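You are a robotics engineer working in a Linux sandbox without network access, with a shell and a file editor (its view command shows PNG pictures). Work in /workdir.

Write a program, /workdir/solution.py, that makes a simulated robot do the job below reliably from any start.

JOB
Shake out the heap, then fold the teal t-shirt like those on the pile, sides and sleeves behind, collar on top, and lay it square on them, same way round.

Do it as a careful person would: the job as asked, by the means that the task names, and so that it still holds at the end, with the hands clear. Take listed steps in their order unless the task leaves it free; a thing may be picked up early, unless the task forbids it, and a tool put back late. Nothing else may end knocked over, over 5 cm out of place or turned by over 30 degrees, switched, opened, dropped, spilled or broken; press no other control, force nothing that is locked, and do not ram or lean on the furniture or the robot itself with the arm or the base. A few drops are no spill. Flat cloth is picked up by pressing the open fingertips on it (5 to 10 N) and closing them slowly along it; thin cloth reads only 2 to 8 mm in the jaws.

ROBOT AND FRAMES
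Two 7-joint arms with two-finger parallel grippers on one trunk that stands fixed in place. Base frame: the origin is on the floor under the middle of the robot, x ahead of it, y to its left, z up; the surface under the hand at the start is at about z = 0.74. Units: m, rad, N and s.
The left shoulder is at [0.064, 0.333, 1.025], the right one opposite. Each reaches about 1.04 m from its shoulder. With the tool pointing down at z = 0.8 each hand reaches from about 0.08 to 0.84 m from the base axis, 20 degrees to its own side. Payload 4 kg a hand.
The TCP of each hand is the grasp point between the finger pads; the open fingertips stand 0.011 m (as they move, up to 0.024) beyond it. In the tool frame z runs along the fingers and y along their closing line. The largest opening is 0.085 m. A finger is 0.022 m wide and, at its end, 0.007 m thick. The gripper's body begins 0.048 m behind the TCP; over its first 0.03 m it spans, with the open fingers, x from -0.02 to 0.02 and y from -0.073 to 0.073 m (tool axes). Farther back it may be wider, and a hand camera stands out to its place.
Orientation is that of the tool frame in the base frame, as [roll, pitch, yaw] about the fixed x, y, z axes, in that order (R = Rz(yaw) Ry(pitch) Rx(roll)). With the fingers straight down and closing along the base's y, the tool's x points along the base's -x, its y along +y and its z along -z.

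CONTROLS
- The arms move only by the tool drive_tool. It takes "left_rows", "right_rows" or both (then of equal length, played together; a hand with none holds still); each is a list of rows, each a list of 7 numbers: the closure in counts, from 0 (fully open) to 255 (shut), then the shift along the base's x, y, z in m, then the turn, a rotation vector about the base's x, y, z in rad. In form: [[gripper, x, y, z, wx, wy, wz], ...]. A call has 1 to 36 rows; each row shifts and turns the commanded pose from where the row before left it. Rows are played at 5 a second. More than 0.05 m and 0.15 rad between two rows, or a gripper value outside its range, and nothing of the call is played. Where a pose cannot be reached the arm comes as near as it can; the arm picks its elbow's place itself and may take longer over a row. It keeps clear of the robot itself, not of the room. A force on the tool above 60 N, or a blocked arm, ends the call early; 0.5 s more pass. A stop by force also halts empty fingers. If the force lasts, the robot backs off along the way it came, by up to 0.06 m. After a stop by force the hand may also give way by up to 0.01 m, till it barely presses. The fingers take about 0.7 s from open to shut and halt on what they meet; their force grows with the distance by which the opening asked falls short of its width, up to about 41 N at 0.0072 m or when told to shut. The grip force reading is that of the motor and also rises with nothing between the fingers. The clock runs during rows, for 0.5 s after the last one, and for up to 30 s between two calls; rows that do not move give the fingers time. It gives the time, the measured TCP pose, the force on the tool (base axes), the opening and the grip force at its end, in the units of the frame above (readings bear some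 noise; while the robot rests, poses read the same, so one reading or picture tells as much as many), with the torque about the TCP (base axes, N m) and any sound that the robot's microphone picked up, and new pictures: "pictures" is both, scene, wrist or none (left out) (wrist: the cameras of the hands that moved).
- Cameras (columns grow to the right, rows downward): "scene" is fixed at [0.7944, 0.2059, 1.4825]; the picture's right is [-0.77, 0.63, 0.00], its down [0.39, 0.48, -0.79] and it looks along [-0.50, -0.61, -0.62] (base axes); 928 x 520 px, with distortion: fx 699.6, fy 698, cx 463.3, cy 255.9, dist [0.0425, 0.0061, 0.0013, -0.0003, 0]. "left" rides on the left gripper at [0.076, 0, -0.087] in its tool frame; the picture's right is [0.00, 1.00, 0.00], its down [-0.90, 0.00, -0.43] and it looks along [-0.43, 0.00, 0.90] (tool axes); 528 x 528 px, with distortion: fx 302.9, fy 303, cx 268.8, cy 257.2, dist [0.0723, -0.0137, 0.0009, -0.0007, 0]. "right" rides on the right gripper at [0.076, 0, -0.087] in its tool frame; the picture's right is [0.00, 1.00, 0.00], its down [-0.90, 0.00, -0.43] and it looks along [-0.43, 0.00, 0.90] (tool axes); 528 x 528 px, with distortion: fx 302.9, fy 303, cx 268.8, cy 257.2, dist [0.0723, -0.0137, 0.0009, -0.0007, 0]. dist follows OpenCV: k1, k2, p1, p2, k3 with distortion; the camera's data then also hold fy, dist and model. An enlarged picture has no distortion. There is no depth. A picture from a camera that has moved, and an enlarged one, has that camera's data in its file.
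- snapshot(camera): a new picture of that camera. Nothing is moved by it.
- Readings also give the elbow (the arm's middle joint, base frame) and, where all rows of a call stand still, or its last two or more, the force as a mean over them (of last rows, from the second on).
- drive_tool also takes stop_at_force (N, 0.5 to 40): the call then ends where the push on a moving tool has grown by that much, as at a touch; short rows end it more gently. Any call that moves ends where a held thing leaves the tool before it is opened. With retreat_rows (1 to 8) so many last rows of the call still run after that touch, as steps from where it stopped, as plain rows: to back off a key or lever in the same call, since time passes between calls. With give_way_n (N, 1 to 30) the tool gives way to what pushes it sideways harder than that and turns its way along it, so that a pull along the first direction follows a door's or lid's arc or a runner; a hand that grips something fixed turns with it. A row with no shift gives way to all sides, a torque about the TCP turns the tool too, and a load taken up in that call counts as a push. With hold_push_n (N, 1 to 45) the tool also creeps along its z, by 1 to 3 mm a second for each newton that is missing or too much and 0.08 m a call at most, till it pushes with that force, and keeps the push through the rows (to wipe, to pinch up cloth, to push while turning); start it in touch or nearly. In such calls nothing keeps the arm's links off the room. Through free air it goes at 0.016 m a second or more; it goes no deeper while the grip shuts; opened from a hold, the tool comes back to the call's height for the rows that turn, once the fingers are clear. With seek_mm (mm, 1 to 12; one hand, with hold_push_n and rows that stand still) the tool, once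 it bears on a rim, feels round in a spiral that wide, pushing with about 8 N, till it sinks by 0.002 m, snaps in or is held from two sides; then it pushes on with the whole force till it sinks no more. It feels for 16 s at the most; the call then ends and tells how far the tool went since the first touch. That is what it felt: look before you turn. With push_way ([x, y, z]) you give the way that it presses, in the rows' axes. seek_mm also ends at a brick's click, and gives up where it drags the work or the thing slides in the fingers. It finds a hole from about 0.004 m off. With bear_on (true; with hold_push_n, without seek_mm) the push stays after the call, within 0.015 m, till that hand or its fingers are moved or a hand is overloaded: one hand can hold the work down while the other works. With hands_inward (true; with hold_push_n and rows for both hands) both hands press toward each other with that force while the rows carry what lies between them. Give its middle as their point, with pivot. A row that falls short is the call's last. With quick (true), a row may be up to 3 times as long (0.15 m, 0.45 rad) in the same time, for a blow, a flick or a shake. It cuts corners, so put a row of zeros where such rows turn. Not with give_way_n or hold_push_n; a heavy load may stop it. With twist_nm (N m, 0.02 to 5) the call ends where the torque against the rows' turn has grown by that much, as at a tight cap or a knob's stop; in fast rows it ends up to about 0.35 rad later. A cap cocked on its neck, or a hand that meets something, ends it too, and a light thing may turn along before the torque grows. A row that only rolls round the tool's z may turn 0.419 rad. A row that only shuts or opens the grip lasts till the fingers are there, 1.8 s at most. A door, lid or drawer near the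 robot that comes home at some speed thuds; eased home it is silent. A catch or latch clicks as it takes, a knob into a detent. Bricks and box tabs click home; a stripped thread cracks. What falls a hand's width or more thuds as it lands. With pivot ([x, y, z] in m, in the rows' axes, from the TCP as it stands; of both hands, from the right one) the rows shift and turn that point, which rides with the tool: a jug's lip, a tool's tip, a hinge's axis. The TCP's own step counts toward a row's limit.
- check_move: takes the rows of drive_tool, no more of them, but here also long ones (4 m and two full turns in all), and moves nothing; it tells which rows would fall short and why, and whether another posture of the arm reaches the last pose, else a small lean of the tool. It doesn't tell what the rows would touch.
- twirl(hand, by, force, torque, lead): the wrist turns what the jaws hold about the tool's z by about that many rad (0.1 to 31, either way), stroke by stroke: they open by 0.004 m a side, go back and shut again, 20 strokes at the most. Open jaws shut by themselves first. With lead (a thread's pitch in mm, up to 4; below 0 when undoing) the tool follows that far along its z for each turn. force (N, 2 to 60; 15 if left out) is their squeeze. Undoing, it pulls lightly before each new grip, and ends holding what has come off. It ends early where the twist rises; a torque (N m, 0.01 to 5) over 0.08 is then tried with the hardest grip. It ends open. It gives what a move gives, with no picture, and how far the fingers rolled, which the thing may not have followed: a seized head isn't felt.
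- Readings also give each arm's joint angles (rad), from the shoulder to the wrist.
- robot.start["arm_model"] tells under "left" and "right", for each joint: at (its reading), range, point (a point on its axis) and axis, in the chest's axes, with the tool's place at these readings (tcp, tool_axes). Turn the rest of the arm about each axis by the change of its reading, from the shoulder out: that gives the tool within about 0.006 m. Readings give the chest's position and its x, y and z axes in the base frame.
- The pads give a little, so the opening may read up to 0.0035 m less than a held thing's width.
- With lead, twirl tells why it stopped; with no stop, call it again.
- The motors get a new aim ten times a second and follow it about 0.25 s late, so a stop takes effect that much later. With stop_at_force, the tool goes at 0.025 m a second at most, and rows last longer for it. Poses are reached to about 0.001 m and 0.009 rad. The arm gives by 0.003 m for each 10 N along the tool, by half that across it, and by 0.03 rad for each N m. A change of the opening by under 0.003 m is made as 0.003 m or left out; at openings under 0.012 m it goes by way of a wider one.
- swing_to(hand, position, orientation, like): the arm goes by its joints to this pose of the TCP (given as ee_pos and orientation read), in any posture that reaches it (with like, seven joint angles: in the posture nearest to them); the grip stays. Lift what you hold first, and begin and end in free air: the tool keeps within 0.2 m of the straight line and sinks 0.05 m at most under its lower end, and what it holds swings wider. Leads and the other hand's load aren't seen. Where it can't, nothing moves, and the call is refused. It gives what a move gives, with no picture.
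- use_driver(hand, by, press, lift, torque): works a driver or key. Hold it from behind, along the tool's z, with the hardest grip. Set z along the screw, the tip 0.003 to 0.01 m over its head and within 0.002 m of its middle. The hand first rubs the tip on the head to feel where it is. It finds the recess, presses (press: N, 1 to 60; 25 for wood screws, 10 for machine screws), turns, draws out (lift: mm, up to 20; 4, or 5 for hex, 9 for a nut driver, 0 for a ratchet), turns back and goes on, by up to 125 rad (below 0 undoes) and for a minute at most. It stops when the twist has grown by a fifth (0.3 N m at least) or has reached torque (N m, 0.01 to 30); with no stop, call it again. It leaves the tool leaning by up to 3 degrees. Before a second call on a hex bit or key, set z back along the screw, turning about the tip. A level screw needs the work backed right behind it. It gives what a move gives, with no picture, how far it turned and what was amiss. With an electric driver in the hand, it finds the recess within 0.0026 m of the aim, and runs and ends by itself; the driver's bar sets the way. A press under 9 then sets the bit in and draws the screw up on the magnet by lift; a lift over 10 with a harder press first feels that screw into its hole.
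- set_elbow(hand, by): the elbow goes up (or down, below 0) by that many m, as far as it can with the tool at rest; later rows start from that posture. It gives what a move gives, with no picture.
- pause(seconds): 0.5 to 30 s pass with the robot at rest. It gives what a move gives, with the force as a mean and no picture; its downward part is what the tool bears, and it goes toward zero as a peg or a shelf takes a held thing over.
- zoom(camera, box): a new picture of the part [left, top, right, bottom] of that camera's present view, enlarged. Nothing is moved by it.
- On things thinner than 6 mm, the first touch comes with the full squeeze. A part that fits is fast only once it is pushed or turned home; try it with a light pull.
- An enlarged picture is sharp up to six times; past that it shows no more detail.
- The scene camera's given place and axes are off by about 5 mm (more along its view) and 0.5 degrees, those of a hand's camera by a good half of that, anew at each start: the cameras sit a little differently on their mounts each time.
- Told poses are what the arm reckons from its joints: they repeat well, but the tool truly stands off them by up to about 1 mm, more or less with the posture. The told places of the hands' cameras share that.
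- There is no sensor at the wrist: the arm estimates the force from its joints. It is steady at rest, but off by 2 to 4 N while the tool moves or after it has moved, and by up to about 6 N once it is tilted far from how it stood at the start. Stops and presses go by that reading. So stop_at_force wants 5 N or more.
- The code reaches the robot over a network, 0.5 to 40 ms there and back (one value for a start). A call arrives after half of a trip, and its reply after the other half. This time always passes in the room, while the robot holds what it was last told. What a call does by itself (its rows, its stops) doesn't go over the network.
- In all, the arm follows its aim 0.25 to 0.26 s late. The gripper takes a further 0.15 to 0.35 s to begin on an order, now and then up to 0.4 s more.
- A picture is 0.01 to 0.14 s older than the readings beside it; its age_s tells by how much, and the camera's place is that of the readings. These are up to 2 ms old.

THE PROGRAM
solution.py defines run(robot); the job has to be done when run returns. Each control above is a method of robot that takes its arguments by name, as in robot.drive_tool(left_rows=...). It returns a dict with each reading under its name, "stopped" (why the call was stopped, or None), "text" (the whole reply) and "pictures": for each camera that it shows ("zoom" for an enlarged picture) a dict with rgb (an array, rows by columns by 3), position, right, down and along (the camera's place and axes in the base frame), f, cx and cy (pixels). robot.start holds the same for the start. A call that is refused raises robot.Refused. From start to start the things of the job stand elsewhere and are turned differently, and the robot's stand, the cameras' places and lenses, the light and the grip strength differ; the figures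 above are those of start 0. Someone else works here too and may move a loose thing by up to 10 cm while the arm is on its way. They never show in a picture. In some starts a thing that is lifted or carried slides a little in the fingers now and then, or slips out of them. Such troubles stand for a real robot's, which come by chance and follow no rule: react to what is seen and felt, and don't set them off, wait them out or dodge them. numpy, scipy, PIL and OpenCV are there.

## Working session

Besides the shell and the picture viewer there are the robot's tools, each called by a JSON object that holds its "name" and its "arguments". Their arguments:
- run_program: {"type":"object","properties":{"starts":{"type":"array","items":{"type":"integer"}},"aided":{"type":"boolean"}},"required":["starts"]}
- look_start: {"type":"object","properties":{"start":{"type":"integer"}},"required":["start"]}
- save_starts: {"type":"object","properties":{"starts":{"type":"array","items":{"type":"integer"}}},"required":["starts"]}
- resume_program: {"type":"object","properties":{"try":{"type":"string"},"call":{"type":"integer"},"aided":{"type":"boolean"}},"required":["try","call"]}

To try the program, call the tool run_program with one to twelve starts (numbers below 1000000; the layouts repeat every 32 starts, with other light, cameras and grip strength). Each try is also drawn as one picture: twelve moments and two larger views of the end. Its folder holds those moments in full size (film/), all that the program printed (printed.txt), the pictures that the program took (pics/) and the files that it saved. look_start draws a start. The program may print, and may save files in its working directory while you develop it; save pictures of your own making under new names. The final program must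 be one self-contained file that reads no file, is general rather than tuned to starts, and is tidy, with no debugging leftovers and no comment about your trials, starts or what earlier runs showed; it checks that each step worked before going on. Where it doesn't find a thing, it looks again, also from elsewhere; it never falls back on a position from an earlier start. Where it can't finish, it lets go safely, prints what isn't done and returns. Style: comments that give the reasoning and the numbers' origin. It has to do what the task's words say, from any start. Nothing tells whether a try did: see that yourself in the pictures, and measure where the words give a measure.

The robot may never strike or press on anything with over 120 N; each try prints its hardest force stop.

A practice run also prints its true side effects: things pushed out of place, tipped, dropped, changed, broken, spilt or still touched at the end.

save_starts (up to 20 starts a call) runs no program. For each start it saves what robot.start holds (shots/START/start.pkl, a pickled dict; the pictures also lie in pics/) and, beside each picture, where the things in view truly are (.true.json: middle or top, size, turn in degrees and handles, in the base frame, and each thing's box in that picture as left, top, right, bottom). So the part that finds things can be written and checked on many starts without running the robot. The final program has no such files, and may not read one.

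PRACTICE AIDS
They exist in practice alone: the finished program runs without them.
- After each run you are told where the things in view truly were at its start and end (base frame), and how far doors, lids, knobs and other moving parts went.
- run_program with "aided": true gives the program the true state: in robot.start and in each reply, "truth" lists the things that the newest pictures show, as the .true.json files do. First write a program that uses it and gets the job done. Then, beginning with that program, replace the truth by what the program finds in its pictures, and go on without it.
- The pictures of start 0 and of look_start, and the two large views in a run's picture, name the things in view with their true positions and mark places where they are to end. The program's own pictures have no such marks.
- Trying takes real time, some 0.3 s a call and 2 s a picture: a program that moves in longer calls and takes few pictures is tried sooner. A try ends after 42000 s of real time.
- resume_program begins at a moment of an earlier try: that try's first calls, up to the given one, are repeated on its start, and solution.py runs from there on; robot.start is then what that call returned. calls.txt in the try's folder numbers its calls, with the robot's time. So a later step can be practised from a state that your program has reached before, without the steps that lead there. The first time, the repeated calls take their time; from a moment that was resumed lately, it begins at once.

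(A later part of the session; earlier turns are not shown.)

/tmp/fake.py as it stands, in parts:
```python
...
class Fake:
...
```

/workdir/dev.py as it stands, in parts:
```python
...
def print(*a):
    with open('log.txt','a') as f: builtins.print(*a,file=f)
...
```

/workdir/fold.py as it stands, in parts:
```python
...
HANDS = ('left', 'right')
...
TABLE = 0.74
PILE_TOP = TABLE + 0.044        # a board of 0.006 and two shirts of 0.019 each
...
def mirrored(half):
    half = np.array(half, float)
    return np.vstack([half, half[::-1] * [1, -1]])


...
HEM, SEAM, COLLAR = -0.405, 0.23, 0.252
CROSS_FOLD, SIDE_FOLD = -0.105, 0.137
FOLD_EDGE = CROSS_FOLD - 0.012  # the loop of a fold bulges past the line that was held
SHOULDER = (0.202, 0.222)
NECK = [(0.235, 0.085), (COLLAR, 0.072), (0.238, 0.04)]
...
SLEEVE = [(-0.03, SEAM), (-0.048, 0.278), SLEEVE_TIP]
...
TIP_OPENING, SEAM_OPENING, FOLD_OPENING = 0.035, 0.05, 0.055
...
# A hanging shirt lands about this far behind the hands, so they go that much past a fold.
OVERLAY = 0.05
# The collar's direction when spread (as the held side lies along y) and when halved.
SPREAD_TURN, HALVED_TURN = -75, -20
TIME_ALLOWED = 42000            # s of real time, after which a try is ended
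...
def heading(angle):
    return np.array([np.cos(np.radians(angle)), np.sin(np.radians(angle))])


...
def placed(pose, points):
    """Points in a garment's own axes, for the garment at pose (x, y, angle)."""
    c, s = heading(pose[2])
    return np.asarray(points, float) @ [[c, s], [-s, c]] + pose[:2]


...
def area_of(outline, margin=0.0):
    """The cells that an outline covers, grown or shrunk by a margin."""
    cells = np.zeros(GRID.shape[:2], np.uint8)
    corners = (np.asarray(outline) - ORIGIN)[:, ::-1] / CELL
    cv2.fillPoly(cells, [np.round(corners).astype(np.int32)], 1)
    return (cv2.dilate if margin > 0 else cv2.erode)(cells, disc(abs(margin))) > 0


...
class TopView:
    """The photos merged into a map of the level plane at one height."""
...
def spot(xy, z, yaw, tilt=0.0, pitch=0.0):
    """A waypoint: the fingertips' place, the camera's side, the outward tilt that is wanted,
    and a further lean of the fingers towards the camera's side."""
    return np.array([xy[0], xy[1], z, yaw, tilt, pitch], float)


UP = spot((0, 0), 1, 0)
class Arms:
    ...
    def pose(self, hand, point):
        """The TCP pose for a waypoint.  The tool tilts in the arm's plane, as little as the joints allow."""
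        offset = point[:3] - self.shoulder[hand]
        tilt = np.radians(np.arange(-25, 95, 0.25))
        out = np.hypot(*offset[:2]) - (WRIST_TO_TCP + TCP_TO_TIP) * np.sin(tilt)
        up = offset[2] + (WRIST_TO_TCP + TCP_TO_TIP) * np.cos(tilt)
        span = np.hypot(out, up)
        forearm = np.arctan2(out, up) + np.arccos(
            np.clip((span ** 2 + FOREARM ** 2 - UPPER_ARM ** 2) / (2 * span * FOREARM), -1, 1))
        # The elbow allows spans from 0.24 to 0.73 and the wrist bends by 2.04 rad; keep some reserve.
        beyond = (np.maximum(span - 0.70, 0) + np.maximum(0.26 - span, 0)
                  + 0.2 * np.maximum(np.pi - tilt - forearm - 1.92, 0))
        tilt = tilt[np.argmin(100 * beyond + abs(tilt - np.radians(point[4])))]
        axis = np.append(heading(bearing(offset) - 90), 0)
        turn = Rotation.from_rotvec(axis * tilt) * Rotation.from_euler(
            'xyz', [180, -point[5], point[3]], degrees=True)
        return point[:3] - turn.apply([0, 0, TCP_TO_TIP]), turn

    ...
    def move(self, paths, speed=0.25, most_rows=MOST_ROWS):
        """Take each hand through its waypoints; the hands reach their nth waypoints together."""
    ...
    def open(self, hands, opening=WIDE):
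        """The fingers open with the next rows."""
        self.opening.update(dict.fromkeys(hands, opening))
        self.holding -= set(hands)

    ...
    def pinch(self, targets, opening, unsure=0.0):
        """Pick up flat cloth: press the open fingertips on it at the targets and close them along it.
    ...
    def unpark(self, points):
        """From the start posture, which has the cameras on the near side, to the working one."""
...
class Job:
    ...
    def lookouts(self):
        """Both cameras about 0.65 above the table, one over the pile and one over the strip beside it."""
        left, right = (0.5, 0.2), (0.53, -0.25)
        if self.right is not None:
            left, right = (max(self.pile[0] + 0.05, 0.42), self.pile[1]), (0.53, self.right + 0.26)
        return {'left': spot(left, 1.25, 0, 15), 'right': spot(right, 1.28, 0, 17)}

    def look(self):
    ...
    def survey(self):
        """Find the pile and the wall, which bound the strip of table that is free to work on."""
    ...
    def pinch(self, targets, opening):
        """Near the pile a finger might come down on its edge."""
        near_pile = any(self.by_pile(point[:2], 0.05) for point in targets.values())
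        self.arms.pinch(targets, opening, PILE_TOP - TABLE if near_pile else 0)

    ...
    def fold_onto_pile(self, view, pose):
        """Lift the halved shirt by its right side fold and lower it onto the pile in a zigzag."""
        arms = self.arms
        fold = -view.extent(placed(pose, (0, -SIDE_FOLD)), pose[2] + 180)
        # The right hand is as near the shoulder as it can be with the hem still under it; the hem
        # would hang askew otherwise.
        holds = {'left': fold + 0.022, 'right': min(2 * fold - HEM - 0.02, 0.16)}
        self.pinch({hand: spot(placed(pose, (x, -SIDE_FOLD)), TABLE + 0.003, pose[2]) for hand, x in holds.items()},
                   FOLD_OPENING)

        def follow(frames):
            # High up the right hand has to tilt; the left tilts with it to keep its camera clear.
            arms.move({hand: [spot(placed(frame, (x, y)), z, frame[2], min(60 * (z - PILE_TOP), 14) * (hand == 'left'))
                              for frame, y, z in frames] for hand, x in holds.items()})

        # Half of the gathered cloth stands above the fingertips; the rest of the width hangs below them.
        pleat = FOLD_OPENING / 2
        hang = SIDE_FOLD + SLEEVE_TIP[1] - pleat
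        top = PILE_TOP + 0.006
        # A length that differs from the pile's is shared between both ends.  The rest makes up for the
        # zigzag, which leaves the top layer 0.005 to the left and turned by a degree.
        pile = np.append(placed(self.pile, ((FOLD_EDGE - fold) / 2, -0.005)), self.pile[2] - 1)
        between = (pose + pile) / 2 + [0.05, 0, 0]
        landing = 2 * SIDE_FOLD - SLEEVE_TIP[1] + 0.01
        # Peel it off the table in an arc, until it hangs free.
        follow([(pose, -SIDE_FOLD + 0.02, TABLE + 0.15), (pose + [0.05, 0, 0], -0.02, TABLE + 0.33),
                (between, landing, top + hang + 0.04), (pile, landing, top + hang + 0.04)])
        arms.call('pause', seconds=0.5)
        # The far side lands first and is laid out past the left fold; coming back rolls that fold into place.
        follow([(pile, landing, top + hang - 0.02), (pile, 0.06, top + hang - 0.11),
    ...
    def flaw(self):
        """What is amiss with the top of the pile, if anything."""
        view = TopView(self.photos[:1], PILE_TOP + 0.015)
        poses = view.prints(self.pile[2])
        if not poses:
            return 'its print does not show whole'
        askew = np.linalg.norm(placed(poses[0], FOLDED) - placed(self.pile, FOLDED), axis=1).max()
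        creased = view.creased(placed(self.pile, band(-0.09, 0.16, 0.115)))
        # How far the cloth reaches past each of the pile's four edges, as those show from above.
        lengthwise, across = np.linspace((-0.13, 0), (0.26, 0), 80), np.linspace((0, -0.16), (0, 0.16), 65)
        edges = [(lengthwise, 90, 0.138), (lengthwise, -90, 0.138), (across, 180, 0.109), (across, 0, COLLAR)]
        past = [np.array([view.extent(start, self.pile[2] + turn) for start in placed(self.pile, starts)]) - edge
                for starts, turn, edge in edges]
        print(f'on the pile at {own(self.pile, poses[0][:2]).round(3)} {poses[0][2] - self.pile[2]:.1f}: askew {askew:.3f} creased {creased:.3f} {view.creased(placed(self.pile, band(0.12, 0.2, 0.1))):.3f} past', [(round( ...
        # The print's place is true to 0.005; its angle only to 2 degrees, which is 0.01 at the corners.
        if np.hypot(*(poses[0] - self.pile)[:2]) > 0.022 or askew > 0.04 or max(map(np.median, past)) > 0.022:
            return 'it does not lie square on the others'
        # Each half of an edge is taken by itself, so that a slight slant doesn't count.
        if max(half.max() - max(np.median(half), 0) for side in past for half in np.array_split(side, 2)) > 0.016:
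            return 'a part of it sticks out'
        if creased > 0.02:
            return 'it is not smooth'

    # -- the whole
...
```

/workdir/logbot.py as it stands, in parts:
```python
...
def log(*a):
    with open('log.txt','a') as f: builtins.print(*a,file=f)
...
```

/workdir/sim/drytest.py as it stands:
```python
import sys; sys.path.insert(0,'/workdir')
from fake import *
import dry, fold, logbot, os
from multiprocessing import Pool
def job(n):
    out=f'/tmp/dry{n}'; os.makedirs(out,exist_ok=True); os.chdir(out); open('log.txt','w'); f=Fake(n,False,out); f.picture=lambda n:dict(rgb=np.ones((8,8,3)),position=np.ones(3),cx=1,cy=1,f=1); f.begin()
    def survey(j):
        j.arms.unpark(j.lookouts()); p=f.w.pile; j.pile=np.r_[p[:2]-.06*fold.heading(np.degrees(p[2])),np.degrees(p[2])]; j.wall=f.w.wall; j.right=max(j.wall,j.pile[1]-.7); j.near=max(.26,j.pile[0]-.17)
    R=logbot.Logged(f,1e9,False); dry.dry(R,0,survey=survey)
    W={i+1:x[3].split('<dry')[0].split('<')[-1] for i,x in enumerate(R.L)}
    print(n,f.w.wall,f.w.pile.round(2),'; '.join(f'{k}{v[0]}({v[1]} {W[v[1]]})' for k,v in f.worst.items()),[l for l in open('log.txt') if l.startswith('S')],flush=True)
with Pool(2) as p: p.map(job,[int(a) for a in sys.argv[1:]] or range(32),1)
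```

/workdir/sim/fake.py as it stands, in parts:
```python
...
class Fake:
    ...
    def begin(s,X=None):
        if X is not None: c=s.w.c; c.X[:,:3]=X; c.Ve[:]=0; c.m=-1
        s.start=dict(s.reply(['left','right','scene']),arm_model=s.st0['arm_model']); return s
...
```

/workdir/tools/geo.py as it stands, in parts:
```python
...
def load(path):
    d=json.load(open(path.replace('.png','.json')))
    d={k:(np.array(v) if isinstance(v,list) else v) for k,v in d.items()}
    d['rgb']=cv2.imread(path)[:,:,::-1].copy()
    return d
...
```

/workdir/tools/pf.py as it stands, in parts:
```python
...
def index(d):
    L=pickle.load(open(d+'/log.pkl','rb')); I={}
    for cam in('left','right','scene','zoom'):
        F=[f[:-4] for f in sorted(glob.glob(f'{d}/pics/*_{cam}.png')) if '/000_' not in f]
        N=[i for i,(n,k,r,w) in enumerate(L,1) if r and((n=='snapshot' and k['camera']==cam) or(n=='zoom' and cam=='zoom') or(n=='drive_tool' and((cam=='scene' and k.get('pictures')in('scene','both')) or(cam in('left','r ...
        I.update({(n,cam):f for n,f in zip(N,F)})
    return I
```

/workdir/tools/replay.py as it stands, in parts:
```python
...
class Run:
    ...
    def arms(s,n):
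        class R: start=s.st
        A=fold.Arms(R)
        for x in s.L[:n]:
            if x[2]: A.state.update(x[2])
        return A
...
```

View /workdir/runs/019_start160/film.png

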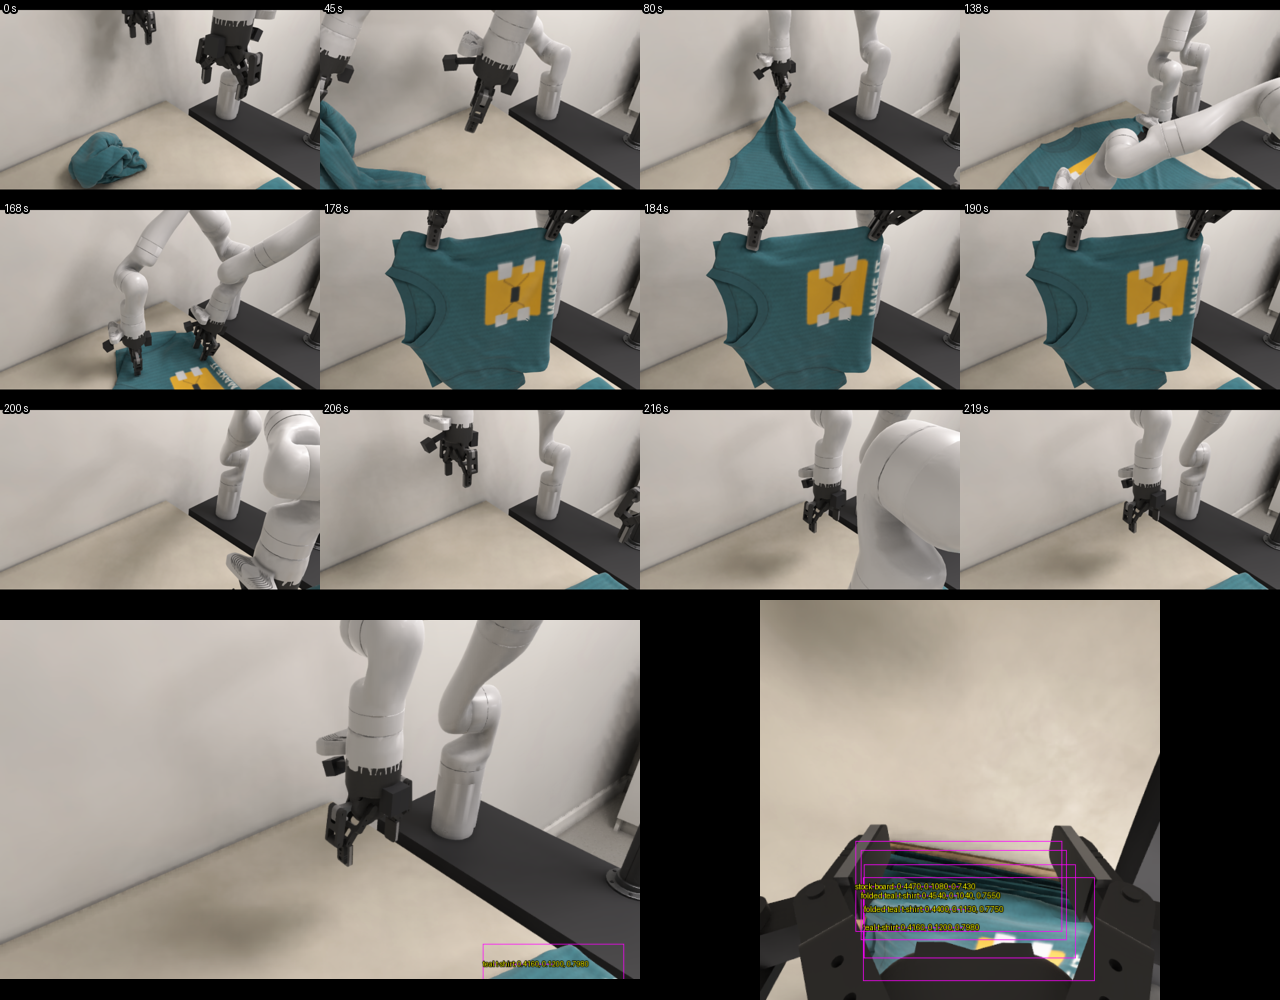

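```bash
cd /workdir; find runs -name "*.png" | grep -v "/film.png" | wc -l; find runs -name "*.png" | grep -v "/film.png" | head; ls shots | wc -l; ls shots/0 shots/0/pics; ls v | head -50; ls /tmp | head -20; grep "^    T" runs/019_start160/log.txt | tail -22 | cut -c1-160; cat solution.py; grep -A2 "^#7 \|^#11 \|^#17 \|^#23 \|^#30 " runs/019_start160/log.txt | cut -c1-130
```

```text
0
32
shots/0:
pics
start.pkl

shots/0/pics:
000_left.json
000_left.png
000_left.true.json
000_right.json
000_right.png
000_right.true.json
000_scene.json
000_scene.png
000_scene.true.json
a.png
a1.png
a2.png
b.png
c.png
devwrapper.py
f1.png
f2.png
fold_011.py
fold_013.py
fold_013b.py
fold_014.py
fold_014a.py
fold_016.py
fold_017.py
fold_018.py
solution_014.py
solution_018.py
starts0.png
starts1.png
starts2.png
starts3.png
a.py
a.txt
b.py
b.txt
bash_jobs.1000
bash_tool_0abf5d24-ab34-4244-b320-4ed28715d4b9
c.py
d.py
dbg.py
dry0
dry1
dry10
dry11
dry12
dry13
dry14
dry15
dry16
dry17
dry18
    T [[0.538, 0.028, 0.946], [0.549, 0.004, 1.212], [0.451, -0.006, 1.118], [0.421, 0.049, 0.827]] [0.57, 0.017, 1.181] 0.07 1.324
    T [[0.553, 0.123, 0.817], [0.566, 0.104, 1.082], [0.469, 0.084, 0.992], [0.446, 0.091, 0.79]] [0.59, 0.116, 1.052] 0.08 1.195
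    T [[0.558, 0.142, 0.792], [0.596, 0.265, 0.935], [0.502, 0.253, 0.843], [0.446, 0.091, 0.79]] [0.623, 0.268, 0.907] 0.19 1.048
    T [[0.558, 0.142, 0.792], [0.567, 0.11, 0.832], [0.497, 0.21, 0.805], [0.446, 0.091, 0.79]] [0.598, 0.156, 0.814] 0.19 0.93
    T [[0.559, 0.139, 0.786], [0.549, 0.053, 0.797], [0.49, 0.157, 0.804], [0.447, 0.09, 0.786]] [0.581, 0.096, 0.787] 0.25 0.832
    T [[0.559, 0.139, 0.786], [0.549, 0.054, 0.796], [0.49, 0.157, 0.804], [0.447, 0.09, 0.786]] [0.582, 0.097, 0.787] 0.26 0.829
    T [[0.559, 0.139, 0.786], [0.549, 0.055, 0.796], [0.49, 0.157, 0.804], [0.447, 0.09, 0.786]] [0.582, 0.097, 0.787] 0.26 0.829
    T [[0.559, 0.139, 0.786], [0.549, 0.055, 0.796], [0.49, 0.157, 0.804], [0.447, 0.09, 0.786]] [0.582, 0.097, 0.787] 0.26 0.829
    T [[0.559, 0.139, 0.786], [0.549, 0.055, 0.796], [0.49, 0.157, 0.804], [0.447, 0.09, 0.786]] [0.582, 0.097, 0.787] 0.26 0.829
    T [[0.559, 0.139, 0.786], [0.549, 0.055, 0.796], [0.49, 0.157, 0.804], [0.447, 0.09, 0.786]] [0.582, 0.097, 0.787] 0.26 0.829
    T [[0.559, 0.139, 0.786], [0.549, 0.055, 0.796], [0.49, 0.157, 0.804], [0.447, 0.09, 0.786]] [0.582, 0.097, 0.787] 0.26 0.829
    T [[0.559, 0.139, 0.786], [0.549, 0.055, 0.796], [0.49, 0.157, 0.804], [0.447, 0.09, 0.786]] [0.582, 0.097, 0.787] 0.26 0.829
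    T [[0.559, 0.139, 0.786], [0.549, 0.055, 0.796], [0.49, 0.157, 0.804], [0.447, 0.09, 0.786]] [0.582, 0.097, 0.787] 0.26 0.829
    T [[0.559, 0.139, 0.786], [0.549, 0.055, 0.796], [0.49, 0.157, 0.804], [0.447, 0.09, 0.786]] [0.582, 0.097, 0.787] 0.26 0.829
    T [[0.559, 0.139, 0.786], [0.549, 0.055, 0.796], [0.49, 0.157, 0.804], [0.447, 0.09, 0.786]] [0.582, 0.097, 0.787] 0.26 0.829
    T [[0.559, 0.139, 0.786], [0.549, 0.055, 0.796], [0.49, 0.157, 0.804], [0.447, 0.09, 0.786]] [0.582, 0.097, 0.787] 0.26 0.829
    T [[0.559, 0.139, 0.786], [0.549, 0.055, 0.796], [0.49, 0.157, 0.804], [0.447, 0.09, 0.786]] [0.582, 0.097, 0.787] 0.26 0.829
    T [[0.559, 0.139, 0.786], [0.549, 0.055, 0.796], [0.49, 0.157, 0.804], [0.447, 0.09, 0.786]] [0.582, 0.097, 0.787] 0.26 0.829
    T [[0.559, 0.139, 0.786], [0.549, 0.055, 0.796], [0.49, 0.157, 0.804], [0.447, 0.09, 0.786]] [0.582, 0.097, 0.787] 0.26 0.829
    T [[0.559, 0.139, 0.786], [0.549, 0.055, 0.796], [0.49, 0.157, 0.804], [0.447, 0.09, 0.786]] [0.582, 0.097, 0.787] 0.26 0.829
    T [[0.559, 0.139, 0.786], [0.549, 0.055, 0.796], [0.49, 0.157, 0.804], [0.447, 0.09, 0.786]] [0.582, 0.097, 0.787] 0.26 0.829
    T [[0.559, 0.139, 0.786], [0.549, 0.055, 0.796], [0.49, 0.157, 0.804], [0.447, 0.09, 0.786]] [0.582, 0.097, 0.787] 0.26 0.829
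import sys; sys.path.insert(0,'/workdir')
from exp4 import run
#7 drive_tool[4] close<shut<pinch<pinch t=171.2 wall=289(+79) stop=None
    l [0.3388, -0.2262, 0.7692] w 0.0068 F [-1.6, 0.7, 12.0] q [1.15, 0.91, -0.08, 1.41, 0.4, 0.66, -1.09] e [0.2, 0.03, 1.28]
    r [0.5569, -0.3153, 0.7681] w 0.0064 F [-0.2, -0.4, 12.7] q [0.06, 0.78, 0.06, 1.68, -0.06, 0.67, -0.38] e [0.36, -0.32, 1.32]
--
#11 drive_tool[3] still t=178.1 wall=936(+98) stop=None
    l [0.441, -0.0937, 1.2502] w 0.0068 F [0.4, 0.9, -1.5] q [0.74, 0.48, -0.25, 0.62, 0.14, 1.72, -0.49] e [0.21, 0.2, 1.4]
    r [0.6478, -0.1916, 1.2515] w 0.0064 F [0.5, -0.4, -0.8] q [0.26, 0.48, 0.08, 0.63, -0.06, 1.61, -0.61] e [0.25, -0.28, 1.4]
--
#17 drive_tool[3] still t=184.3 wall=1507(+110) stop=None
    l [0.4325, -0.0904, 1.249] w 0.0068 F [1.0, 0.7, -2.3] q [0.72, 0.31, -0.3, 0.95, 0.23, 1.43, -0.57] e [0.16, 0.25, 1.42]
    r [0.6479, -0.1918, 1.2495] w 0.0064 F [0.7, 0.6, 0.1] q [0.26, 0.48, 0.08, 0.65, -0.06, 1.6, -0.61] e [0.25, -0.29, 1.4]
--
#23 drive_tool[3] still t=190.3 wall=2091(+131) stop=None
    l [0.4374, -0.0928, 1.2506] w 0.0068 F [-0.3, -1.5, 0.5] q [0.72, 0.49, -0.31, 0.62, 0.18, 1.74, -0.52] e [0.21, 0.21, 1.4]
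    r [0.6485, -0.1917, 1.2498] w 0.0064 F [-0.2, 0.0, -0.4] q [0.26, 0.48, 0.08, 0.64, -0.06, 1.61, -0.61] e [0.25, -0.28, 1.4]
--
#30 drive_tool[4] move t=201.5 wall=2869(+91) stop=None
    l [0.2687, 0.0337, 0.8315] w 0.0068 F [0.2, 1.2, -0.7] q [1.18, 0.4, 0.09, 2.28, 0.48, 0.32, -1.35] e [0.13, 0.18, 1.41]
    r [0.5002, -0.0143, 0.8326] w 0.0064 F [-0.1, -0.1, 0.0] q [0.61, 0.76, -0.02, 1.45, 0.02, 0.93, -0.84] e [0.3, -0.17, 1.33]
```

```bash
cd /workdir; python - <<'E'
import pickle,numpy as np
L=pickle.load(open('runs/019_start160/log.pkl','rb'))
t=[t for t in L[10][2]['truth'] if t['name']=='teal t-shirt'][0]; print(t)
for i in (10,12,14,16,18,20,22,25,35,39):
    t=[t for t in L[i][2].get('truth',[]) if t['name']=='teal t-shirt']
    if t: t=t[0]; print(i+1,t['centre'],t.get('size'),t['own_corners'],t.get('box'))
for t in L[35][2]['truth']: print(t)
E
for d in runs/016_* runs/017_*; do python - "$d" <<'E'
import sys,re
d=sys.argv[1]; L=open(d+'/log.txt').read().split('\n'); H=None
for l in L:
    if l.startswith('halved at'): H=l
    if l.startswith('on the pile'): print(d[5:], H[H.index('fold'):][:24], l[12:])
E
done; grep "fold_onto_pile" runs/017_start147/log.txt | tail -16 | sed 's/.* t=/t=/' | tr '\n' ' '
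```

```text
{'name': 'teal t-shirt', 'centre': [0.562, -0.145, 1.068], 'corners': [[0.428, -0.139, 1.151], [0.738, -0.219, 1.192], [0.739, -0.209, 1.036], [0.436, -0.051, 0.902]], 'top_z': 1.259, 'own_corners': [[0.696, -0.192, 0.879], [0.693, -0.206, 1.147], [0.597, -0.207, 1.051], [0.587, -0.145, 0.757]], 'lies_open': 0.07, 'neck': [0.72, -0.209, 1.113]}
11 [0.562, -0.145, 1.068] None [[0.696, -0.192, 0.879], [0.693, -0.206, 1.147], [0.597, -0.207, 1.051], [0.587, -0.145, 0.757]] None
13 [0.562, -0.146, 1.068] None [[0.695, -0.19, 0.877], [0.693, -0.207, 1.146], [0.596, -0.205, 1.05], [0.586, -0.146, 0.756]] None
15 [0.561, -0.145, 1.069] None [[0.695, -0.186, 0.878], [0.692, -0.205, 1.146], [0.593, -0.202, 1.052], [0.585, -0.146, 0.757]] None
17 [0.558, -0.144, 1.068] None [[0.692, -0.188, 0.877], [0.691, -0.206, 1.145], [0.593, -0.204, 1.05], [0.582, -0.143, 0.756]] None
19 [0.571, -0.15, 1.058] None [[0.717, -0.198, 0.878], [0.697, -0.208, 1.146], [0.606, -0.212, 1.046], [0.614, -0.157, 0.75]] None
21 [0.561, -0.145, 1.066] None [[0.695, -0.189, 0.877], [0.693, -0.206, 1.145], [0.598, -0.206, 1.049], [0.584, -0.144, 0.756]] None
23 [0.559, -0.144, 1.068] None [[0.692, -0.188, 0.877], [0.692, -0.205, 1.146], [0.596, -0.205, 1.05], [0.581, -0.142, 0.757]] None
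26 [0.4, 0.043, 1.137] None [[0.538, 0.028, 0.946], [0.549, 0.004, 1.212], [0.451, -0.006, 1.118], [0.421, 0.049, 0.827]] None
36 [0.416, 0.12, 0.798] None [[0.559, 0.139, 0.786], [0.549, 0.055, 0.796], [0.49, 0.157, 0.804], [0.447, 0.09, 0.786]] None
40 [0.416, 0.12, 0.798] None [[0.559, 0.139, 0.786], [0.549, 0.055, 0.796], [0.49, 0.157, 0.804], [0.447, 0.09, 0.786]] None
{'name': 'teal t-shirt', 'centre': [0.416, 0.12, 0.798], 'corners': [[0.24, 0.023, 0.803], [0.566, -0.034, 0.797], [0.602, 0.205, 0.799], [0.281, 0.268, 0.806]], 'top_z': 0.829, 'own_corners': [[0.559, 0.139, 0.786], [0.549, 0.055, 0.796], [0.49, 0.157, 0.804], [0.447, 0.09, 0.786]], 'lies_open': 0.26, 'neck': [0.582, 0.097, 0.787]}
016_start105 fold -0.101 seam 0.247 c at [-0.008  0.009] 1.3: askew 0.018 creased 0.000 0.002 past [(5, 8), (-6, 5), (-5, 12), (-23, -7)]
016_start96 fold -0.122 seam 0.250 c at [ 0.004 -0.005] 1.2: askew 0.010 creased 0.000 0.010 past [(-6, -2), (-3, 2), (13, 29), (-7, 6)]
016_start97 fold -0.110 seam 0.250 c at [0.001 0.01 ] 2.7: askew 0.022 creased 0.000 0.009 past [(3, 6), (-8, 3), (7, 25), (-21, -3)]
016_start99 fold -0.116 seam 0.245 c at [0.001 0.011] -0.4: askew 0.012 creased 0.001 0.021 past [(2, 8), (-8, 2), (11, 19), (-21, -7)]
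017_start134 fold -0.100 seam 0.247 c at [-0.009  0.006] 0.9: askew 0.014 creased 0.002 0.014 past [(-2, 3), (-1, 6), (10, 20), (-21, -6)]
017_start136 fold -0.103 seam 0.251 c at [-0.001  0.001] -0.6: askew 0.003 creased 0.002 0.012 past [(-6, -1), (-1, 5), (1, 11), (-22, -3)]
017_start143 fold -0.104 seam 0.246 c at [ 0.002 -0.004] -0.8: askew 0.008 creased 0.000 0.000 past [(-11, -4), (3, 9), (-15, 6), (-12, 1)]
017_start147 fold -0.111 seam 0.253 c at [ 0.002 -0.007] 3.4: askew 0.017 creased 0.000 0.007 past [(-4, 9), (1, 7), (5, 15), (-12, 6)]
017_start149 fold -0.098 seam 0.245 c at [-0.007  0.004] 0.2: askew 0.008 creased 0.008 0.008 past [(1, 7), (-1, 7), (10, 34), (-23, -8)]
017_start150 fold -0.105 seam 0.254 c at [-0.006 -0.006] 2.6: askew 0.017 creased 0.008 0.014 past [(-9, -7), (-2, 5), (7, 11), (-27, -12)]
t=262.1 wall=11578(+7) stop=None t=263.8 wall=11637(+59) stop=None t=265.1 wall=11741(+104) stop=None t=266.4 wall=11836(+95) stop=None t=268.3 wall=11967(+131) stop=None t=269.7 wall=12069(+102) stop=None t=272.1 wall=12221(+152) stop=None t=274.1 wall=12320(+99) stop=None t=275.8 wall=12402(+82) stop=None t=276.8 wall=12455(+53) stop=None t=279.1 wall=12574(+119) stop=None t=280.8 wall=12666(+92) stop=None t=283.0 wall=12884(+218) stop=None t=285.1 wall=13089(+205) stop=None t=286.4 wall=13215(+127) stop=None t=287.4 wall=13293(+78) stop=None 
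```

```bash
cd /workdir; cp v/solution_018.py solution.py; python - <<'E'
s=open('fold.py').read()
def rep(a,b):
    global s
    assert s.count(a)==1,a
    s=s.replace(a,b)
rep('''        holds = {'left': fold + 0.022, 'right': min(2 * fold - HEM - 0.02, 0.16)}
        self.pinch({hand: spot(placed(pose, (x, -SIDE_FOLD)), TABLE + 0.003, pose[2]) for hand, x in holds.items()},
                   FOLD_OPENING)

        def follow(frames):
            # High up the right hand has to tilt; the left tilts with it to keep its camera clear.
            arms.move({hand: [spot(placed(frame, (x, y)), z, frame[2], min(60 * (z - PILE_TOP), 14) * (hand == 'left'))
                              for frame, y, z in frames] for hand, x in holds.items()})

''','''        holds = {'left': fold + 0.025, 'right': min(2 * fold - HEM - 0.02, 0.16)}

        def waypoint(hand, frame, y, z):
            # High up the right hand has to tilt; the left tilts with it to keep its camera clear.  It leans
            # as much from the pinch on, since turning the held corner would throw a flute into the hanging cloth.
            tilt = np.clip(60 * (z - PILE_TOP), 0, LEAN)
            return spot(placed(frame, (holds[hand], y)), z, frame[2], *((tilt, LEAN - tilt) if hand == 'left' else ()))

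        def follow(frames):
            arms.move({hand: [waypoint(hand, *frame) for frame in frames] for hand in HANDS})

        self.pinch({hand: waypoint(hand, pose, -SIDE_FOLD, TABLE + 0.003) for hand in HANDS}, FOLD_OPENING)
        holds['left'] -= 0.003      # keeps the held line taut
''')
rep('''OVERLAY = 0.05
''','''OVERLAY = 0.05
LEAN = 15                       # the left hand's, when both are high up and only 0.24 apart
''')
rep('''zigzag, which leaves the top layer 0.005 to the left and turned by a degree.
        pile = np.append(placed(self.pile, ((FOLD_EDGE - fold) / 2, -0.005)), self.pile[2] - 1)''','''zigzag, which leaves the top layer 0.006 back, 0.005 to the left and turned by a degree.
        pile = np.append(placed(self.pile, ((FOLD_EDGE - fold) / 2 + 0.006, -0.005)), self.pile[2] - 1)''')
rep('''        # Each half of an edge is taken by itself, so that a slight slant doesn't count.
        if max(half.max() - max(np.median(half), 0) for side in past for half in np.array_split(side, 2)) > 0.016:
            return 'a part of it sticks out'
        if creased > 0.02:
            return 'it is not smooth'
''','''        # Each half of an edge is taken by itself, so that a slight slant doesn't count.  White lettering
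        # on the fold reads as a notch in up to half of it, so the edge is taken from the outer third.
        halves = [half for side in past for half in np.array_split(side, 2)]
        if any(half.max() > np.clip(np.percentile(half, 67), 0, 0.018) + 0.016 for half in halves):
            return 'a part of it sticks out'
        # Smooth cloth has dark lines on 0.001 of this band at most; a crease 0.03 long makes 0.003.
        if creased > 0.003:
            return 'it is not smooth'
''')
rep("""        turn = Rotation.from_rotvec(axis * tilt) * Rotation.from_euler(
            'xyz', [180, -point[5], point[3]], degrees=True)
""","""        untilted = Rotation.from_euler('xyz', [180, -point[5], point[3]], degrees=True)
        turn = Rotation.from_rotvec(axis * tilt) * untilted
""")
open('fold.py','w').write(s)
E
cat dry.py | head -40; cd sim; time timeout 570 python drytest.py | cut -c1-260
```

```text
"""development only: the whole motion sequence with no cloth, never lower than FLOOR"""
import sys; sys.path.insert(0,'/workdir')
import numpy as np, traceback, fold, logbot
from fold import *
from logbot import log
def dry(robot,FLOOR=.91,whole=True,survey=None):
    fold.print=log
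    class A(Arms):
        def check_hold(s): pass
        def move(s,paths,speed=.25,most_rows=6):
            paths={h:[np.r_[p[:2],max(p[2],FLOOR),p[3:]] for p in P] for h,P in paths.items()}
            try: Arms.move(s,paths,speed,most_rows)
            except Setback as e: log('SETBACK',e)
            for h in paths:
                if np.linalg.norm(s.at[h][:3]-paths[h][-1][:3])>.01: log('SHORT',h,s.at[h].round(3),paths[h][-1].round(3))
        def pinch(s,targets,opening,unsure=0): s.opening.update(dict.fromkeys(targets,opening)); s.move({h:[p+[0,0,.09,0,0],p] for h,p in targets.items()},.4); s.holding|=set(targets)
    class J(Job):
        def take_tip(s,hand,direction,watch):
            a=s.arms; a.move({hand:[watch]},.4); xy=s.next or a.at[OTHER[hand]][:2]+direction*.36; s.next=None; s.pinch({hand:a.facing(hand,xy,TABLE)},.04)
        def take_photos(s):
            if s.pile is None: Job.take_photos(s)
    j=J(robot); j.arms=a=A(robot); j.next=None
    if survey: survey(j)
    else: j.survey()
    log('pile',j.pile.round(3),'wall',j.wall,'near',j.near)
    if not whole: return
    j.look()
    y=j.right; a.move({**j.waiting(),'right':[a.facing('right',(.55,y+.16),z,t) for z,t in((1.02,20),(.82,0))]},.4)
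    j.hang=.56; j.trail('right'); a.open(['right']); j.trail('left'); a.open(['left']); j.trail('right')
    j.lay(.65,.47,y+.105,max(j.near+.02,j.pile[0]-.11)); e=a.at['right'][0]; a.release(['right']); w=spot((e+.24,y+.36),1.15,0,20)
    a.move({'right':[spot((.5,y+.2),1.,0),w]},.4); j.next=(e+.45,y+.52); j.take_tip('right',None,w); j.lay(SIDE_SPAN,.67,y+.14,j.near+.015,.03); a.release(HANDS); j.look()
    pose=np.array([j.near+.25,y+.31,-75.])
    for xy in placed(pose,[(.085,.36),(.085,-.35)]):
        w=a.facing('right',np.maximum(xy-[.05,0],[.42,j.wall+.12]),1.05,15); a.move({**j.waiting(),'right':[w]},.4); j.next=tuple(np.maximum(xy,[j.near,j.wall+.085])); j.take_tip('right',None,w); j.trail('right'); j.look()
    V=TopView([],TABLE); V.cloth=area_of(placed(pose,SHIRT))
    j.fold_across(V,pose); j.look()
    pose=np.r_[np.array([max(j.near+.03,.31),y+.265])+.205*heading(70)+.113*heading(-20),-20.]
    V.cloth=area_of(placed(pose,mirrored([(FOLD_EDGE,SEAM),*SLEEVE,SHOULDER,*NECK])))
    j.take_collar(pose); j.trail('right'); j.look(); j.fold_onto_pile(V,pose); j.look(); j.take_collar(j.pile); j.trail('right')multiprocessing.pool.RemoteTraceback: 
"""
Traceback (most recent call last):
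  File "/workdir/sim/drytest.py", line 9, in job
    R=logbot.Logged(f,1e9,False); dry.dry(R,0,survey=survey)
                                  ~~~~~~~^^^^^^^^^^^^^^^^^^^
  File "/workdir/dry.py", line 29, in dry
    j.hang=.56; j.trail('right'); a.open(['right']); j.trail('left'); a.open(['left']); j.trail('right')
                ~~~~~~~^^^^^^^^^
  File "/workdir/fold.py", line 777, in trail
    self.take_tip(taker, -way, arms.facing(taker, start + 0.09 * way, 1.05, 20))
    ~~~~~~~~~~~~~^^^^^^^^^^^^^^^^^^^^^^^^^^^^^^^^^^^^^^^^^^^^^^^^^^^^^^^^^^^^^^^
  File "/workdir/dry.py", line 19, in take_tip
    a=s.arms; a.move({hand:[watch]},.4); xy=s.next or a.at[OTHER[hand]][:2]+direction*.36; s.next=None; s.pinch({hand:a.facing(hand,xy,TABLE)},.04)
                                                                                                        ~~~~~~~^^^^^^^^^^^^^^^^^^^^^^^^^^^^^^^^^^^^
  File "/workdir/fold.py", line 676, in pinch
    self.arms.pinch(targets, opening, PILE_TOP - TABLE if near_pile else 0)
    ~~~~~~~~~~~~~~~^^^^^^^^^^^^^^^^^^^^^^^^^^^^^^^^^^^^^^^^^^^^^^^^^^^^^^^^
  File "/workdir/dry.py", line 16, in pinch
    def pinch(s,targets,opening,unsure=0): s.opening.update(dict.fromkeys(targets,opening)); s.move({h:[p+[0,0,.09,0,0],p] for h,p in targets.items()},.4); s.holding|=set(targets)
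                                                                                                        ~^~~~~~~~~~~~~~
ValueError: operands could not be broadcast together with shapes (6,) (5,) 
"""

The above exception was the direct cause of the following exception:

Traceback (most recent call last):
  File "/workdir/sim/drytest.py", line 12, in <module>
    with Pool(2) as p: p.map(job,[int(a) for a in sys.argv[1:]] or range(32),1)
                       ~~~~~^^^^^^^^^^^^^^^^^^^^^^^^^^^^^^^^^^^^^^^^^^^^^^^^^^^
ValueError: operands could not be broadcast together with shapes (6,) (5,) 

real	0m26.712s
user	0m49.187s
sys	0m0.872s
```

```bash
cd /workdir; sed -i 's/p+\[0,0,.09,0,0\]/p+.09*UP/' dry.py; cat > sim/dry2.py <<'E'
# only the last fold, on every layout and for both extremes of the cross fold; wrist angles and clearances
import sys; sys.path.insert(0,'/workdir')
from fake import *
import fold, logbot, os
from fold import *
from multiprocessing import Pool
fold.print=lambda *a:None
def job(a):
    n,edge,turn=a
    out=f'/tmp/dry{n}'; os.makedirs(out,exist_ok=True); os.chdir(out); open('log.txt','w'); f=Fake(n,False,out); f.picture=lambda n:dict(rgb=np.ones((8,8,3)),position=np.ones(3),cx=1,cy=1,f=1); f.begin()
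    j=Job(f); j.take_photos=lambda:0
    j.arms.unpark(j.lookouts()); p=f.w.pile; j.pile=np.r_[p[:2]-.068*fold.heading(np.degrees(p[2])),np.degrees(p[2])]; j.wall=f.w.wall; j.right=max(j.wall,j.pile[1]-.7); j.near=max(.26,j.pile[0]-.17); j.look()
    pose=np.r_[np.array([max(j.near+.03,.31),j.right+.265])+.205*heading(70)+.113*heading(-20),turn]
    V=TopView([],TABLE); V.cloth=area_of(placed(pose,mirrored([(edge,SEAM),*SLEEVE,SHOULDER,*NECK])))
    Q=[]; chk=f.check; f.worst={}
    def check(): Q.append(f.q['left'].copy()); chk()
    f.check=check
    try: j.fold_onto_pile(V,pose)
    except Setback as e: print('SETBACK',e)
    Q=np.array(Q); j.look()
    print(n,edge,turn,f.w.pile.round(2),'q6 min %.2f q5 max %.2f step %.2f'%(Q[:,5].min(),abs(Q[:,4]).max(),abs(np.diff(Q,axis=0)).max()),'; '.join(f'{k}{v[0]}({v[1]})' for k,v in f.worst.items()),flush=True)
with Pool(2) as p: p.map(job,[(n,-.097,-24.) if n%2 else (n,-.12,-17.) for n in range(32)],1)
E
cd sim; time timeout 570 python dry2.py | cut -c1-200
```

```text
multiprocessing.pool.RemoteTraceback: 
"""
Traceback (most recent call last):
  File "/workdir/sim/dry2.py", line 20, in job
    Q=np.array(Q); j.look()
                   ~~~~~~^^
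  File "/workdir/fold.py", line 586, in look
    arms.move({hand: [spot(lookout, min(arms.at[hand][2] + 0.15, lookout[2]), 0, 5)]
    ~~~~~~~~~^^^^^^^^^^^^^^^^^^^^^^^^^^^^^^^^^^^^^^^^^^^^^^^^^^^^^^^^^^^^^^^^^^^^^^^
  File "/workdir/fold.py", line 437, in move
    stopped = self.drive(rows, quick=bool(quick))['stopped']
              ~~~~~~~~~~^^^^^^^^^^^^^^^^^^^^^^^^^
  File "/workdir/fold.py", line 409, in drive
    return self.call('drive_tool', **{hand + '_rows': rows[hand] for hand in rows}, **options)
           ~~~~~~~~~^^^^^^^^^^^^^^^^^^^^^^^^^^^^^^^^^^^^^^^^^^^^^^^^^^^^^^^^^^^^^^^^^^^^^^^^^^
  File "/workdir/fold.py", line 362, in call
    reply = getattr(self.robot, name)(**arguments)
  File "/workdir/sim/fake.py", line 116, in drive_tool
    s.check()
    ~~~~~~~^^
  File "/workdir/sim/dry2.py", line 16, in check
    def check(): Q.append(f.q['left'].copy()); chk()
                 ^^^^^^^^
AttributeError: 'numpy.ndarray' object has no attribute 'append'
"""

The above exception was the direct cause of the following exception:

Traceback (most recent call last):
  File "/workdir/sim/dry2.py", line 22, in <module>
    with Pool(2) as p: p.map(job,[(n,-.097,-24.) if n%2 else (n,-.12,-17.) for n in range(32)],1)
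                       ~~~~~^^^^^^^^^^^^^^^^^^^^^^^^^^^^^^^^^^^^^^^^^^^^^^^^^^^^^^^^^^^^^^^^^^^^^
AttributeError: 'numpy.ndarray' object has no attribute 'append'

real	0m34.003s
user	1m4.490s
sys	0m0.378s
```

```bash
cd /workdir/sim; sed -i 's/Q=np.array(Q); j.look()/j.look(); Q=np.array(Q)/' dry2.py; time timeout 570 python dry2.py | cut -c1-200
```

```text
1 -0.097 -24.0 [0.44 0.06 0.02] q6 min 0.64 q5 max 0.66 step 0.26 
0 -0.12 -17.0 [ 0.44  0.11 -0.19] q6 min 0.42 q5 max 0.84 step 0.40 
2 -0.12 -17.0 [0.49 0.16 0.19] q6 min 0.58 q5 max 0.66 step 0.27 left q2 -0.38(17)
3 -0.097 -24.0 [ 0.42  0.21 -0.02] q6 min 0.44 q5 max 1.00 step 0.55 left q2 -0.45(17); left joint step 0.55(19)
4 -0.12 -17.0 [ 0.41  0.21 -0.12] q6 min 0.42 q5 max 1.20 step 0.89 left q2 -0.47(17); left joint step 0.89(19)
5 -0.097 -24.0 [0.47 0.2  0.02] q6 min 0.39 q5 max 0.78 step 0.37 
7 -0.097 -24.0 [ 0.48  0.23 -0.02] q6 min 0.32 q5 max 0.81 step 0.41 
6 -0.12 -17.0 [ 0.46  0.18 -0.14] q6 min 0.33 q5 max 0.85 step 0.43 
8 -0.12 -17.0 [0.42 0.09 0.07] q6 min 0.65 q5 max 0.75 step 0.32 left fore right upper 0.02(8); left wrist right upper 0.022(8); left q2 -0.49(17)
9 -0.097 -24.0 [0.43 0.26 0.05] q6 min 0.40 q5 max 1.07 step 0.68 left q2 -0.45(17); left joint step 0.68(19)
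10 -0.12 -17.0 [0.52 0.26 0.05] q6 min 0.29 q5 max 0.61 step 0.31 
11 -0.097 -24.0 [0.42 0.2  0.1 ] q6 min 0.53 q5 max 0.91 step 0.47 left q2 -0.49(17); left joint step 0.47(19)
12 -0.12 -17.0 [ 0.48  0.16 -0.09] q6 min 0.39 q5 max 0.76 step 0.36 
13 -0.097 -24.0 [0.47 0.26 0.05] q6 min 0.31 q5 max 0.85 step 0.45 
14 -0.12 -17.0 [ 0.44  0.1  -0.12] q6 min 0.51 q5 max 0.79 step 0.36 left fore right upper 0.02(8); left wrist right upper 0.022(8); left q2 -0.36(17)
15 -0.097 -24.0 [ 0.43  0.17 -0.12] q6 min 0.41 q5 max 0.94 step 0.49 left q2 -0.4(17); left joint step 0.49(19)
16 -0.12 -17.0 [ 0.5   0.18 -0.12] q6 min 0.30 q5 max 0.71 step 0.35 
17 -0.097 -24.0 [0.47 0.27 0.05] q6 min 0.30 q5 max 0.86 step 0.46 left joint step 0.46(19)
19 -0.097 -24.0 [ 0.44  0.22 -0.1 ] q6 min 0.30 q5 max 1.00 step 0.59 left q2 -0.36(17); left joint step 0.59(19)
18 -0.12 -17.0 [0.43 0.14 0.23] q6 min 0.66 q5 max 0.75 step 0.32 left q2 -0.52(17)
20 -0.12 -17.0 [ 0.52  0.2  -0.14] q6 min 0.26 q5 max 0.58 step 0.31 
21 -0.097 -24.0 [ 0.42  0.13 -0.03] q6 min 0.53 q5 max 0.83 step 0.39 left q2 -0.43(17)
22 -0.12 -17.0 [ 0.42  0.07 -0.03] q6 min 0.61 q5 max 0.74 step 0.31 left fore right upper 0.022(8); left wrist right upper 0.024(8); left q2 -0.41(17)
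23 -0.097 -24.0 [0.43 0.27 0.05] q6 min 0.38 q5 max 1.09 step 0.71 left q2 -0.45(17); left joint step 0.71(19)
24 -0.12 -17.0 [ 0.49  0.28 -0.31] q6 min 0.29 q5 max 1.37 step 0.93 left joint step 0.93(19); left unreachable 0.017(19)
25 -0.097 -24.0 [0.43 0.27 0.05] q6 min 0.38 q5 max 1.11 step 0.72 left q2 -0.45(17); left joint step 0.72(19)
26 -0.12 -17.0 [ 0.49  0.19 -0.14] q6 min 0.28 q5 max 0.75 step 0.39 
27 -0.097 -24.0 [0.41 0.28 0.02] q6 min 0.36 q5 max 1.07 step 0.83 left q2 -0.54(21); left joint step 0.83(20); left unreachable 0.007(20)
28 -0.12 -17.0 [ 0.48  0.29 -0.16] q6 min 0.34 q5 max 1.38 step 0.82 left joint step 0.82(19); left unreachable 0.013(19)
29 -0.097 -24.0 [0.5  0.23 0.02] q6 min 0.34 q5 max 0.70 step 0.33 
30 -0.12 -17.0 [0.42 0.26 0.17] q6 min 0.50 q5 max 1.04 step 0.63 left q2 -0.54(17); left joint step 0.63(19)
31 -0.097 -24.0 [ 0.44  0.3  -0.1 ] q6 min 0.35 q5 max 1.17 step 0.79 left q2 -0.74(20); left joint step 0.79(19); left unreachable 0.024(19); left upper pole -0.02(20); left fore pole -0.015(20)
real	0m36.989s
user	1m11.764s
sys	0m0.388s
```

```bash
cd /workdir/sim; mkdir -p /tmp/old; cp ../v/fold_018.py /tmp/old/fold.py; sed "s#^import fold, logbot, os#sys.path.insert(0,'/tmp/old')\nimport fold, logbot, os#" dry2.py > dry2old.py; timeout 570 python dry2old.py | cut -c1-200 | awk 'NR<=40' | grep -v "step 0.[0-2][0-9] $"
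```

```text
2 -0.12 -17.0 [0.49 0.16 0.19] q6 min 0.66 q5 max 0.23 step 0.16 left q2 -0.38(17)
3 -0.097 -24.0 [ 0.42  0.21 -0.02] q6 min 0.48 q5 max 0.31 step 0.19 left q2 -0.46(17)
4 -0.12 -17.0 [ 0.41  0.21 -0.12] q6 min 0.42 q5 max 0.31 step 0.23 left q2 -0.49(17)
8 -0.12 -17.0 [0.42 0.09 0.07] q6 min 0.65 q5 max 0.26 step 0.23 left q2 -0.49(17)
9 -0.097 -24.0 [0.43 0.26 0.05] q6 min 0.44 q5 max 0.33 step 0.20 left q2 -0.47(17)
11 -0.097 -24.0 [0.42 0.2  0.1 ] q6 min 0.53 q5 max 0.31 step 0.19 left q2 -0.51(17)
14 -0.12 -17.0 [ 0.44  0.1  -0.12] q6 min 0.59 q5 max 0.26 step 0.24 left q2 -0.37(17)
15 -0.097 -24.0 [ 0.43  0.17 -0.12] q6 min 0.50 q5 max 0.30 step 0.18 left q2 -0.4(17)
18 -0.12 -17.0 [0.43 0.14 0.23] q6 min 0.65 q5 max 0.27 step 0.21 left q2 -0.53(17)
19 -0.097 -24.0 [ 0.44  0.22 -0.1 ] q6 min 0.46 q5 max 0.31 step 0.20 left q2 -0.37(17)
21 -0.097 -24.0 [ 0.42  0.13 -0.03] q6 min 0.58 q5 max 0.29 step 0.19 left q2 -0.44(17)
22 -0.12 -17.0 [ 0.42  0.07 -0.03] q6 min 0.65 q5 max 0.26 step 0.24 left q2 -0.42(17)
23 -0.097 -24.0 [0.43 0.27 0.05] q6 min 0.44 q5 max 0.33 step 0.21 left q2 -0.46(17)
25 -0.097 -24.0 [0.43 0.27 0.05] q6 min 0.43 q5 max 0.33 step 0.21 left q2 -0.46(17)
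27 -0.097 -24.0 [0.41 0.28 0.02] q6 min 0.40 q5 max 0.33 step 0.22 left q2 -0.5(18)
30 -0.12 -17.0 [0.42 0.26 0.17] q6 min 0.46 q5 max 0.32 step 0.20 left q2 -0.56(17)
31 -0.097 -24.0 [ 0.44  0.3  -0.1 ] q6 min 0.38 q5 max 0.34 step 0.24 left q2 -0.39(17)
```

```bash
cd /workdir; python - <<'E'
s=open('fold.py').read()
a=s.index("\n        def waypoint(hand, frame, y, z):"); b=s.index("        # Half of the gathered cloth stands above")
s=s[:a]+'''        # High up the right hand has to tilt, and the left tilts with it by about 12 to keep its camera clear.
        # It leans that much as it pinches, since turning the held corner inward would flute the hanging cloth.
        self.pinch({hand: spot(placed(pose, (x, -SIDE_FOLD)), TABLE + 0.003, pose[2], pitch=12 * (hand == 'left'))
                    for hand, x in holds.items()}, FOLD_OPENING)
        holds['left'] -= 0.003      # keeps the held line taut

        def follow(frames):
            arms.move({hand: [spot(placed(frame, (x, y)), z, frame[2], min(60 * (z - PILE_TOP), 14) * (hand == 'left'))
                              for frame, y, z in frames] for hand, x in holds.items()})

'''+s[b:]
s=s.replace("LEAN = 15                       # the left hand's, when both are high up and only 0.24 apart\n","")
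open('fold.py','w').write(s)
E
cd sim; timeout 570 python dry2.py | cut -c1-200 | sed 's/left q2 -0.[0-9]*(1[78])//' | awk '{ if (length($0)>75) print; else n++ } END {print n, "clean"}'; timeout 400 python dry2.py | awk '{print $(NF>0?1:1), $0}' | grep -o "q5 max [0-9.]* step [0-9.]*" | sort | tail -3
```

```text
8 -0.12 -17.0 [0.42 0.09 0.07] q6 min 0.66 q5 max 0.44 step 0.17 left fore right upper 0.024(8); 
14 -0.12 -17.0 [ 0.44  0.1  -0.12] q6 min 0.61 q5 max 0.45 step 0.18 left fore right upper 0.024(8); 
30 clean
q5 max 0.60 step 0.26
q5 max 0.60 step 0.28
q5 max 0.63 step 0.26
```

```bash
cd /workdir; cat > exp5.py <<'E'
"""development only: ask check_move whether the leaning pinch is reachable; the cloth is not touched"""
import sys; sys.path.insert(0,'/workdir')
import numpy as np, fold
from fold import *
from logbot import log
fold.print=log
def run(robot):
    j=Job(robot); j.survey(); j.look(); a=j.arms; log('pile',j.pile.round(3),round(j.right,3))
    for turn,edge,dx,dy in ((-17.,-.12,0,0),(-24.,-.1,0,0),(-14.,-.13,-.02,-.02)):
        pose=np.r_[np.array([max(j.near+.03,.31)+dx,j.right+.265+dy])+.205*heading(70)+.113*heading(-20),turn]
        holds={'left':edge+.025,'right':min(2*edge-HEM-.02,.16)}
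        for pitch in (0,12,20,28):
            rows={}
            for h,x in holds.items():
                end=spot(placed(pose,(x,-SIDE_FOLD)),TABLE+.006,pose[2],pitch=pitch*(h=='left'))
                rows[h+'_rows']=a.rows(h,list(np.linspace(a.at[h],end+.08*UP,9)[1:])+[end+.04*UP,end])
            r=robot.check_move(**rows); log(turn,edge,pitch,r['text'].replace('\n',' | ')[:260])
E
cat > solution.py <<'E'
import sys; sys.path.insert(0,'/workdir')
from exp5 import run
E
```

```text
(no output)
```

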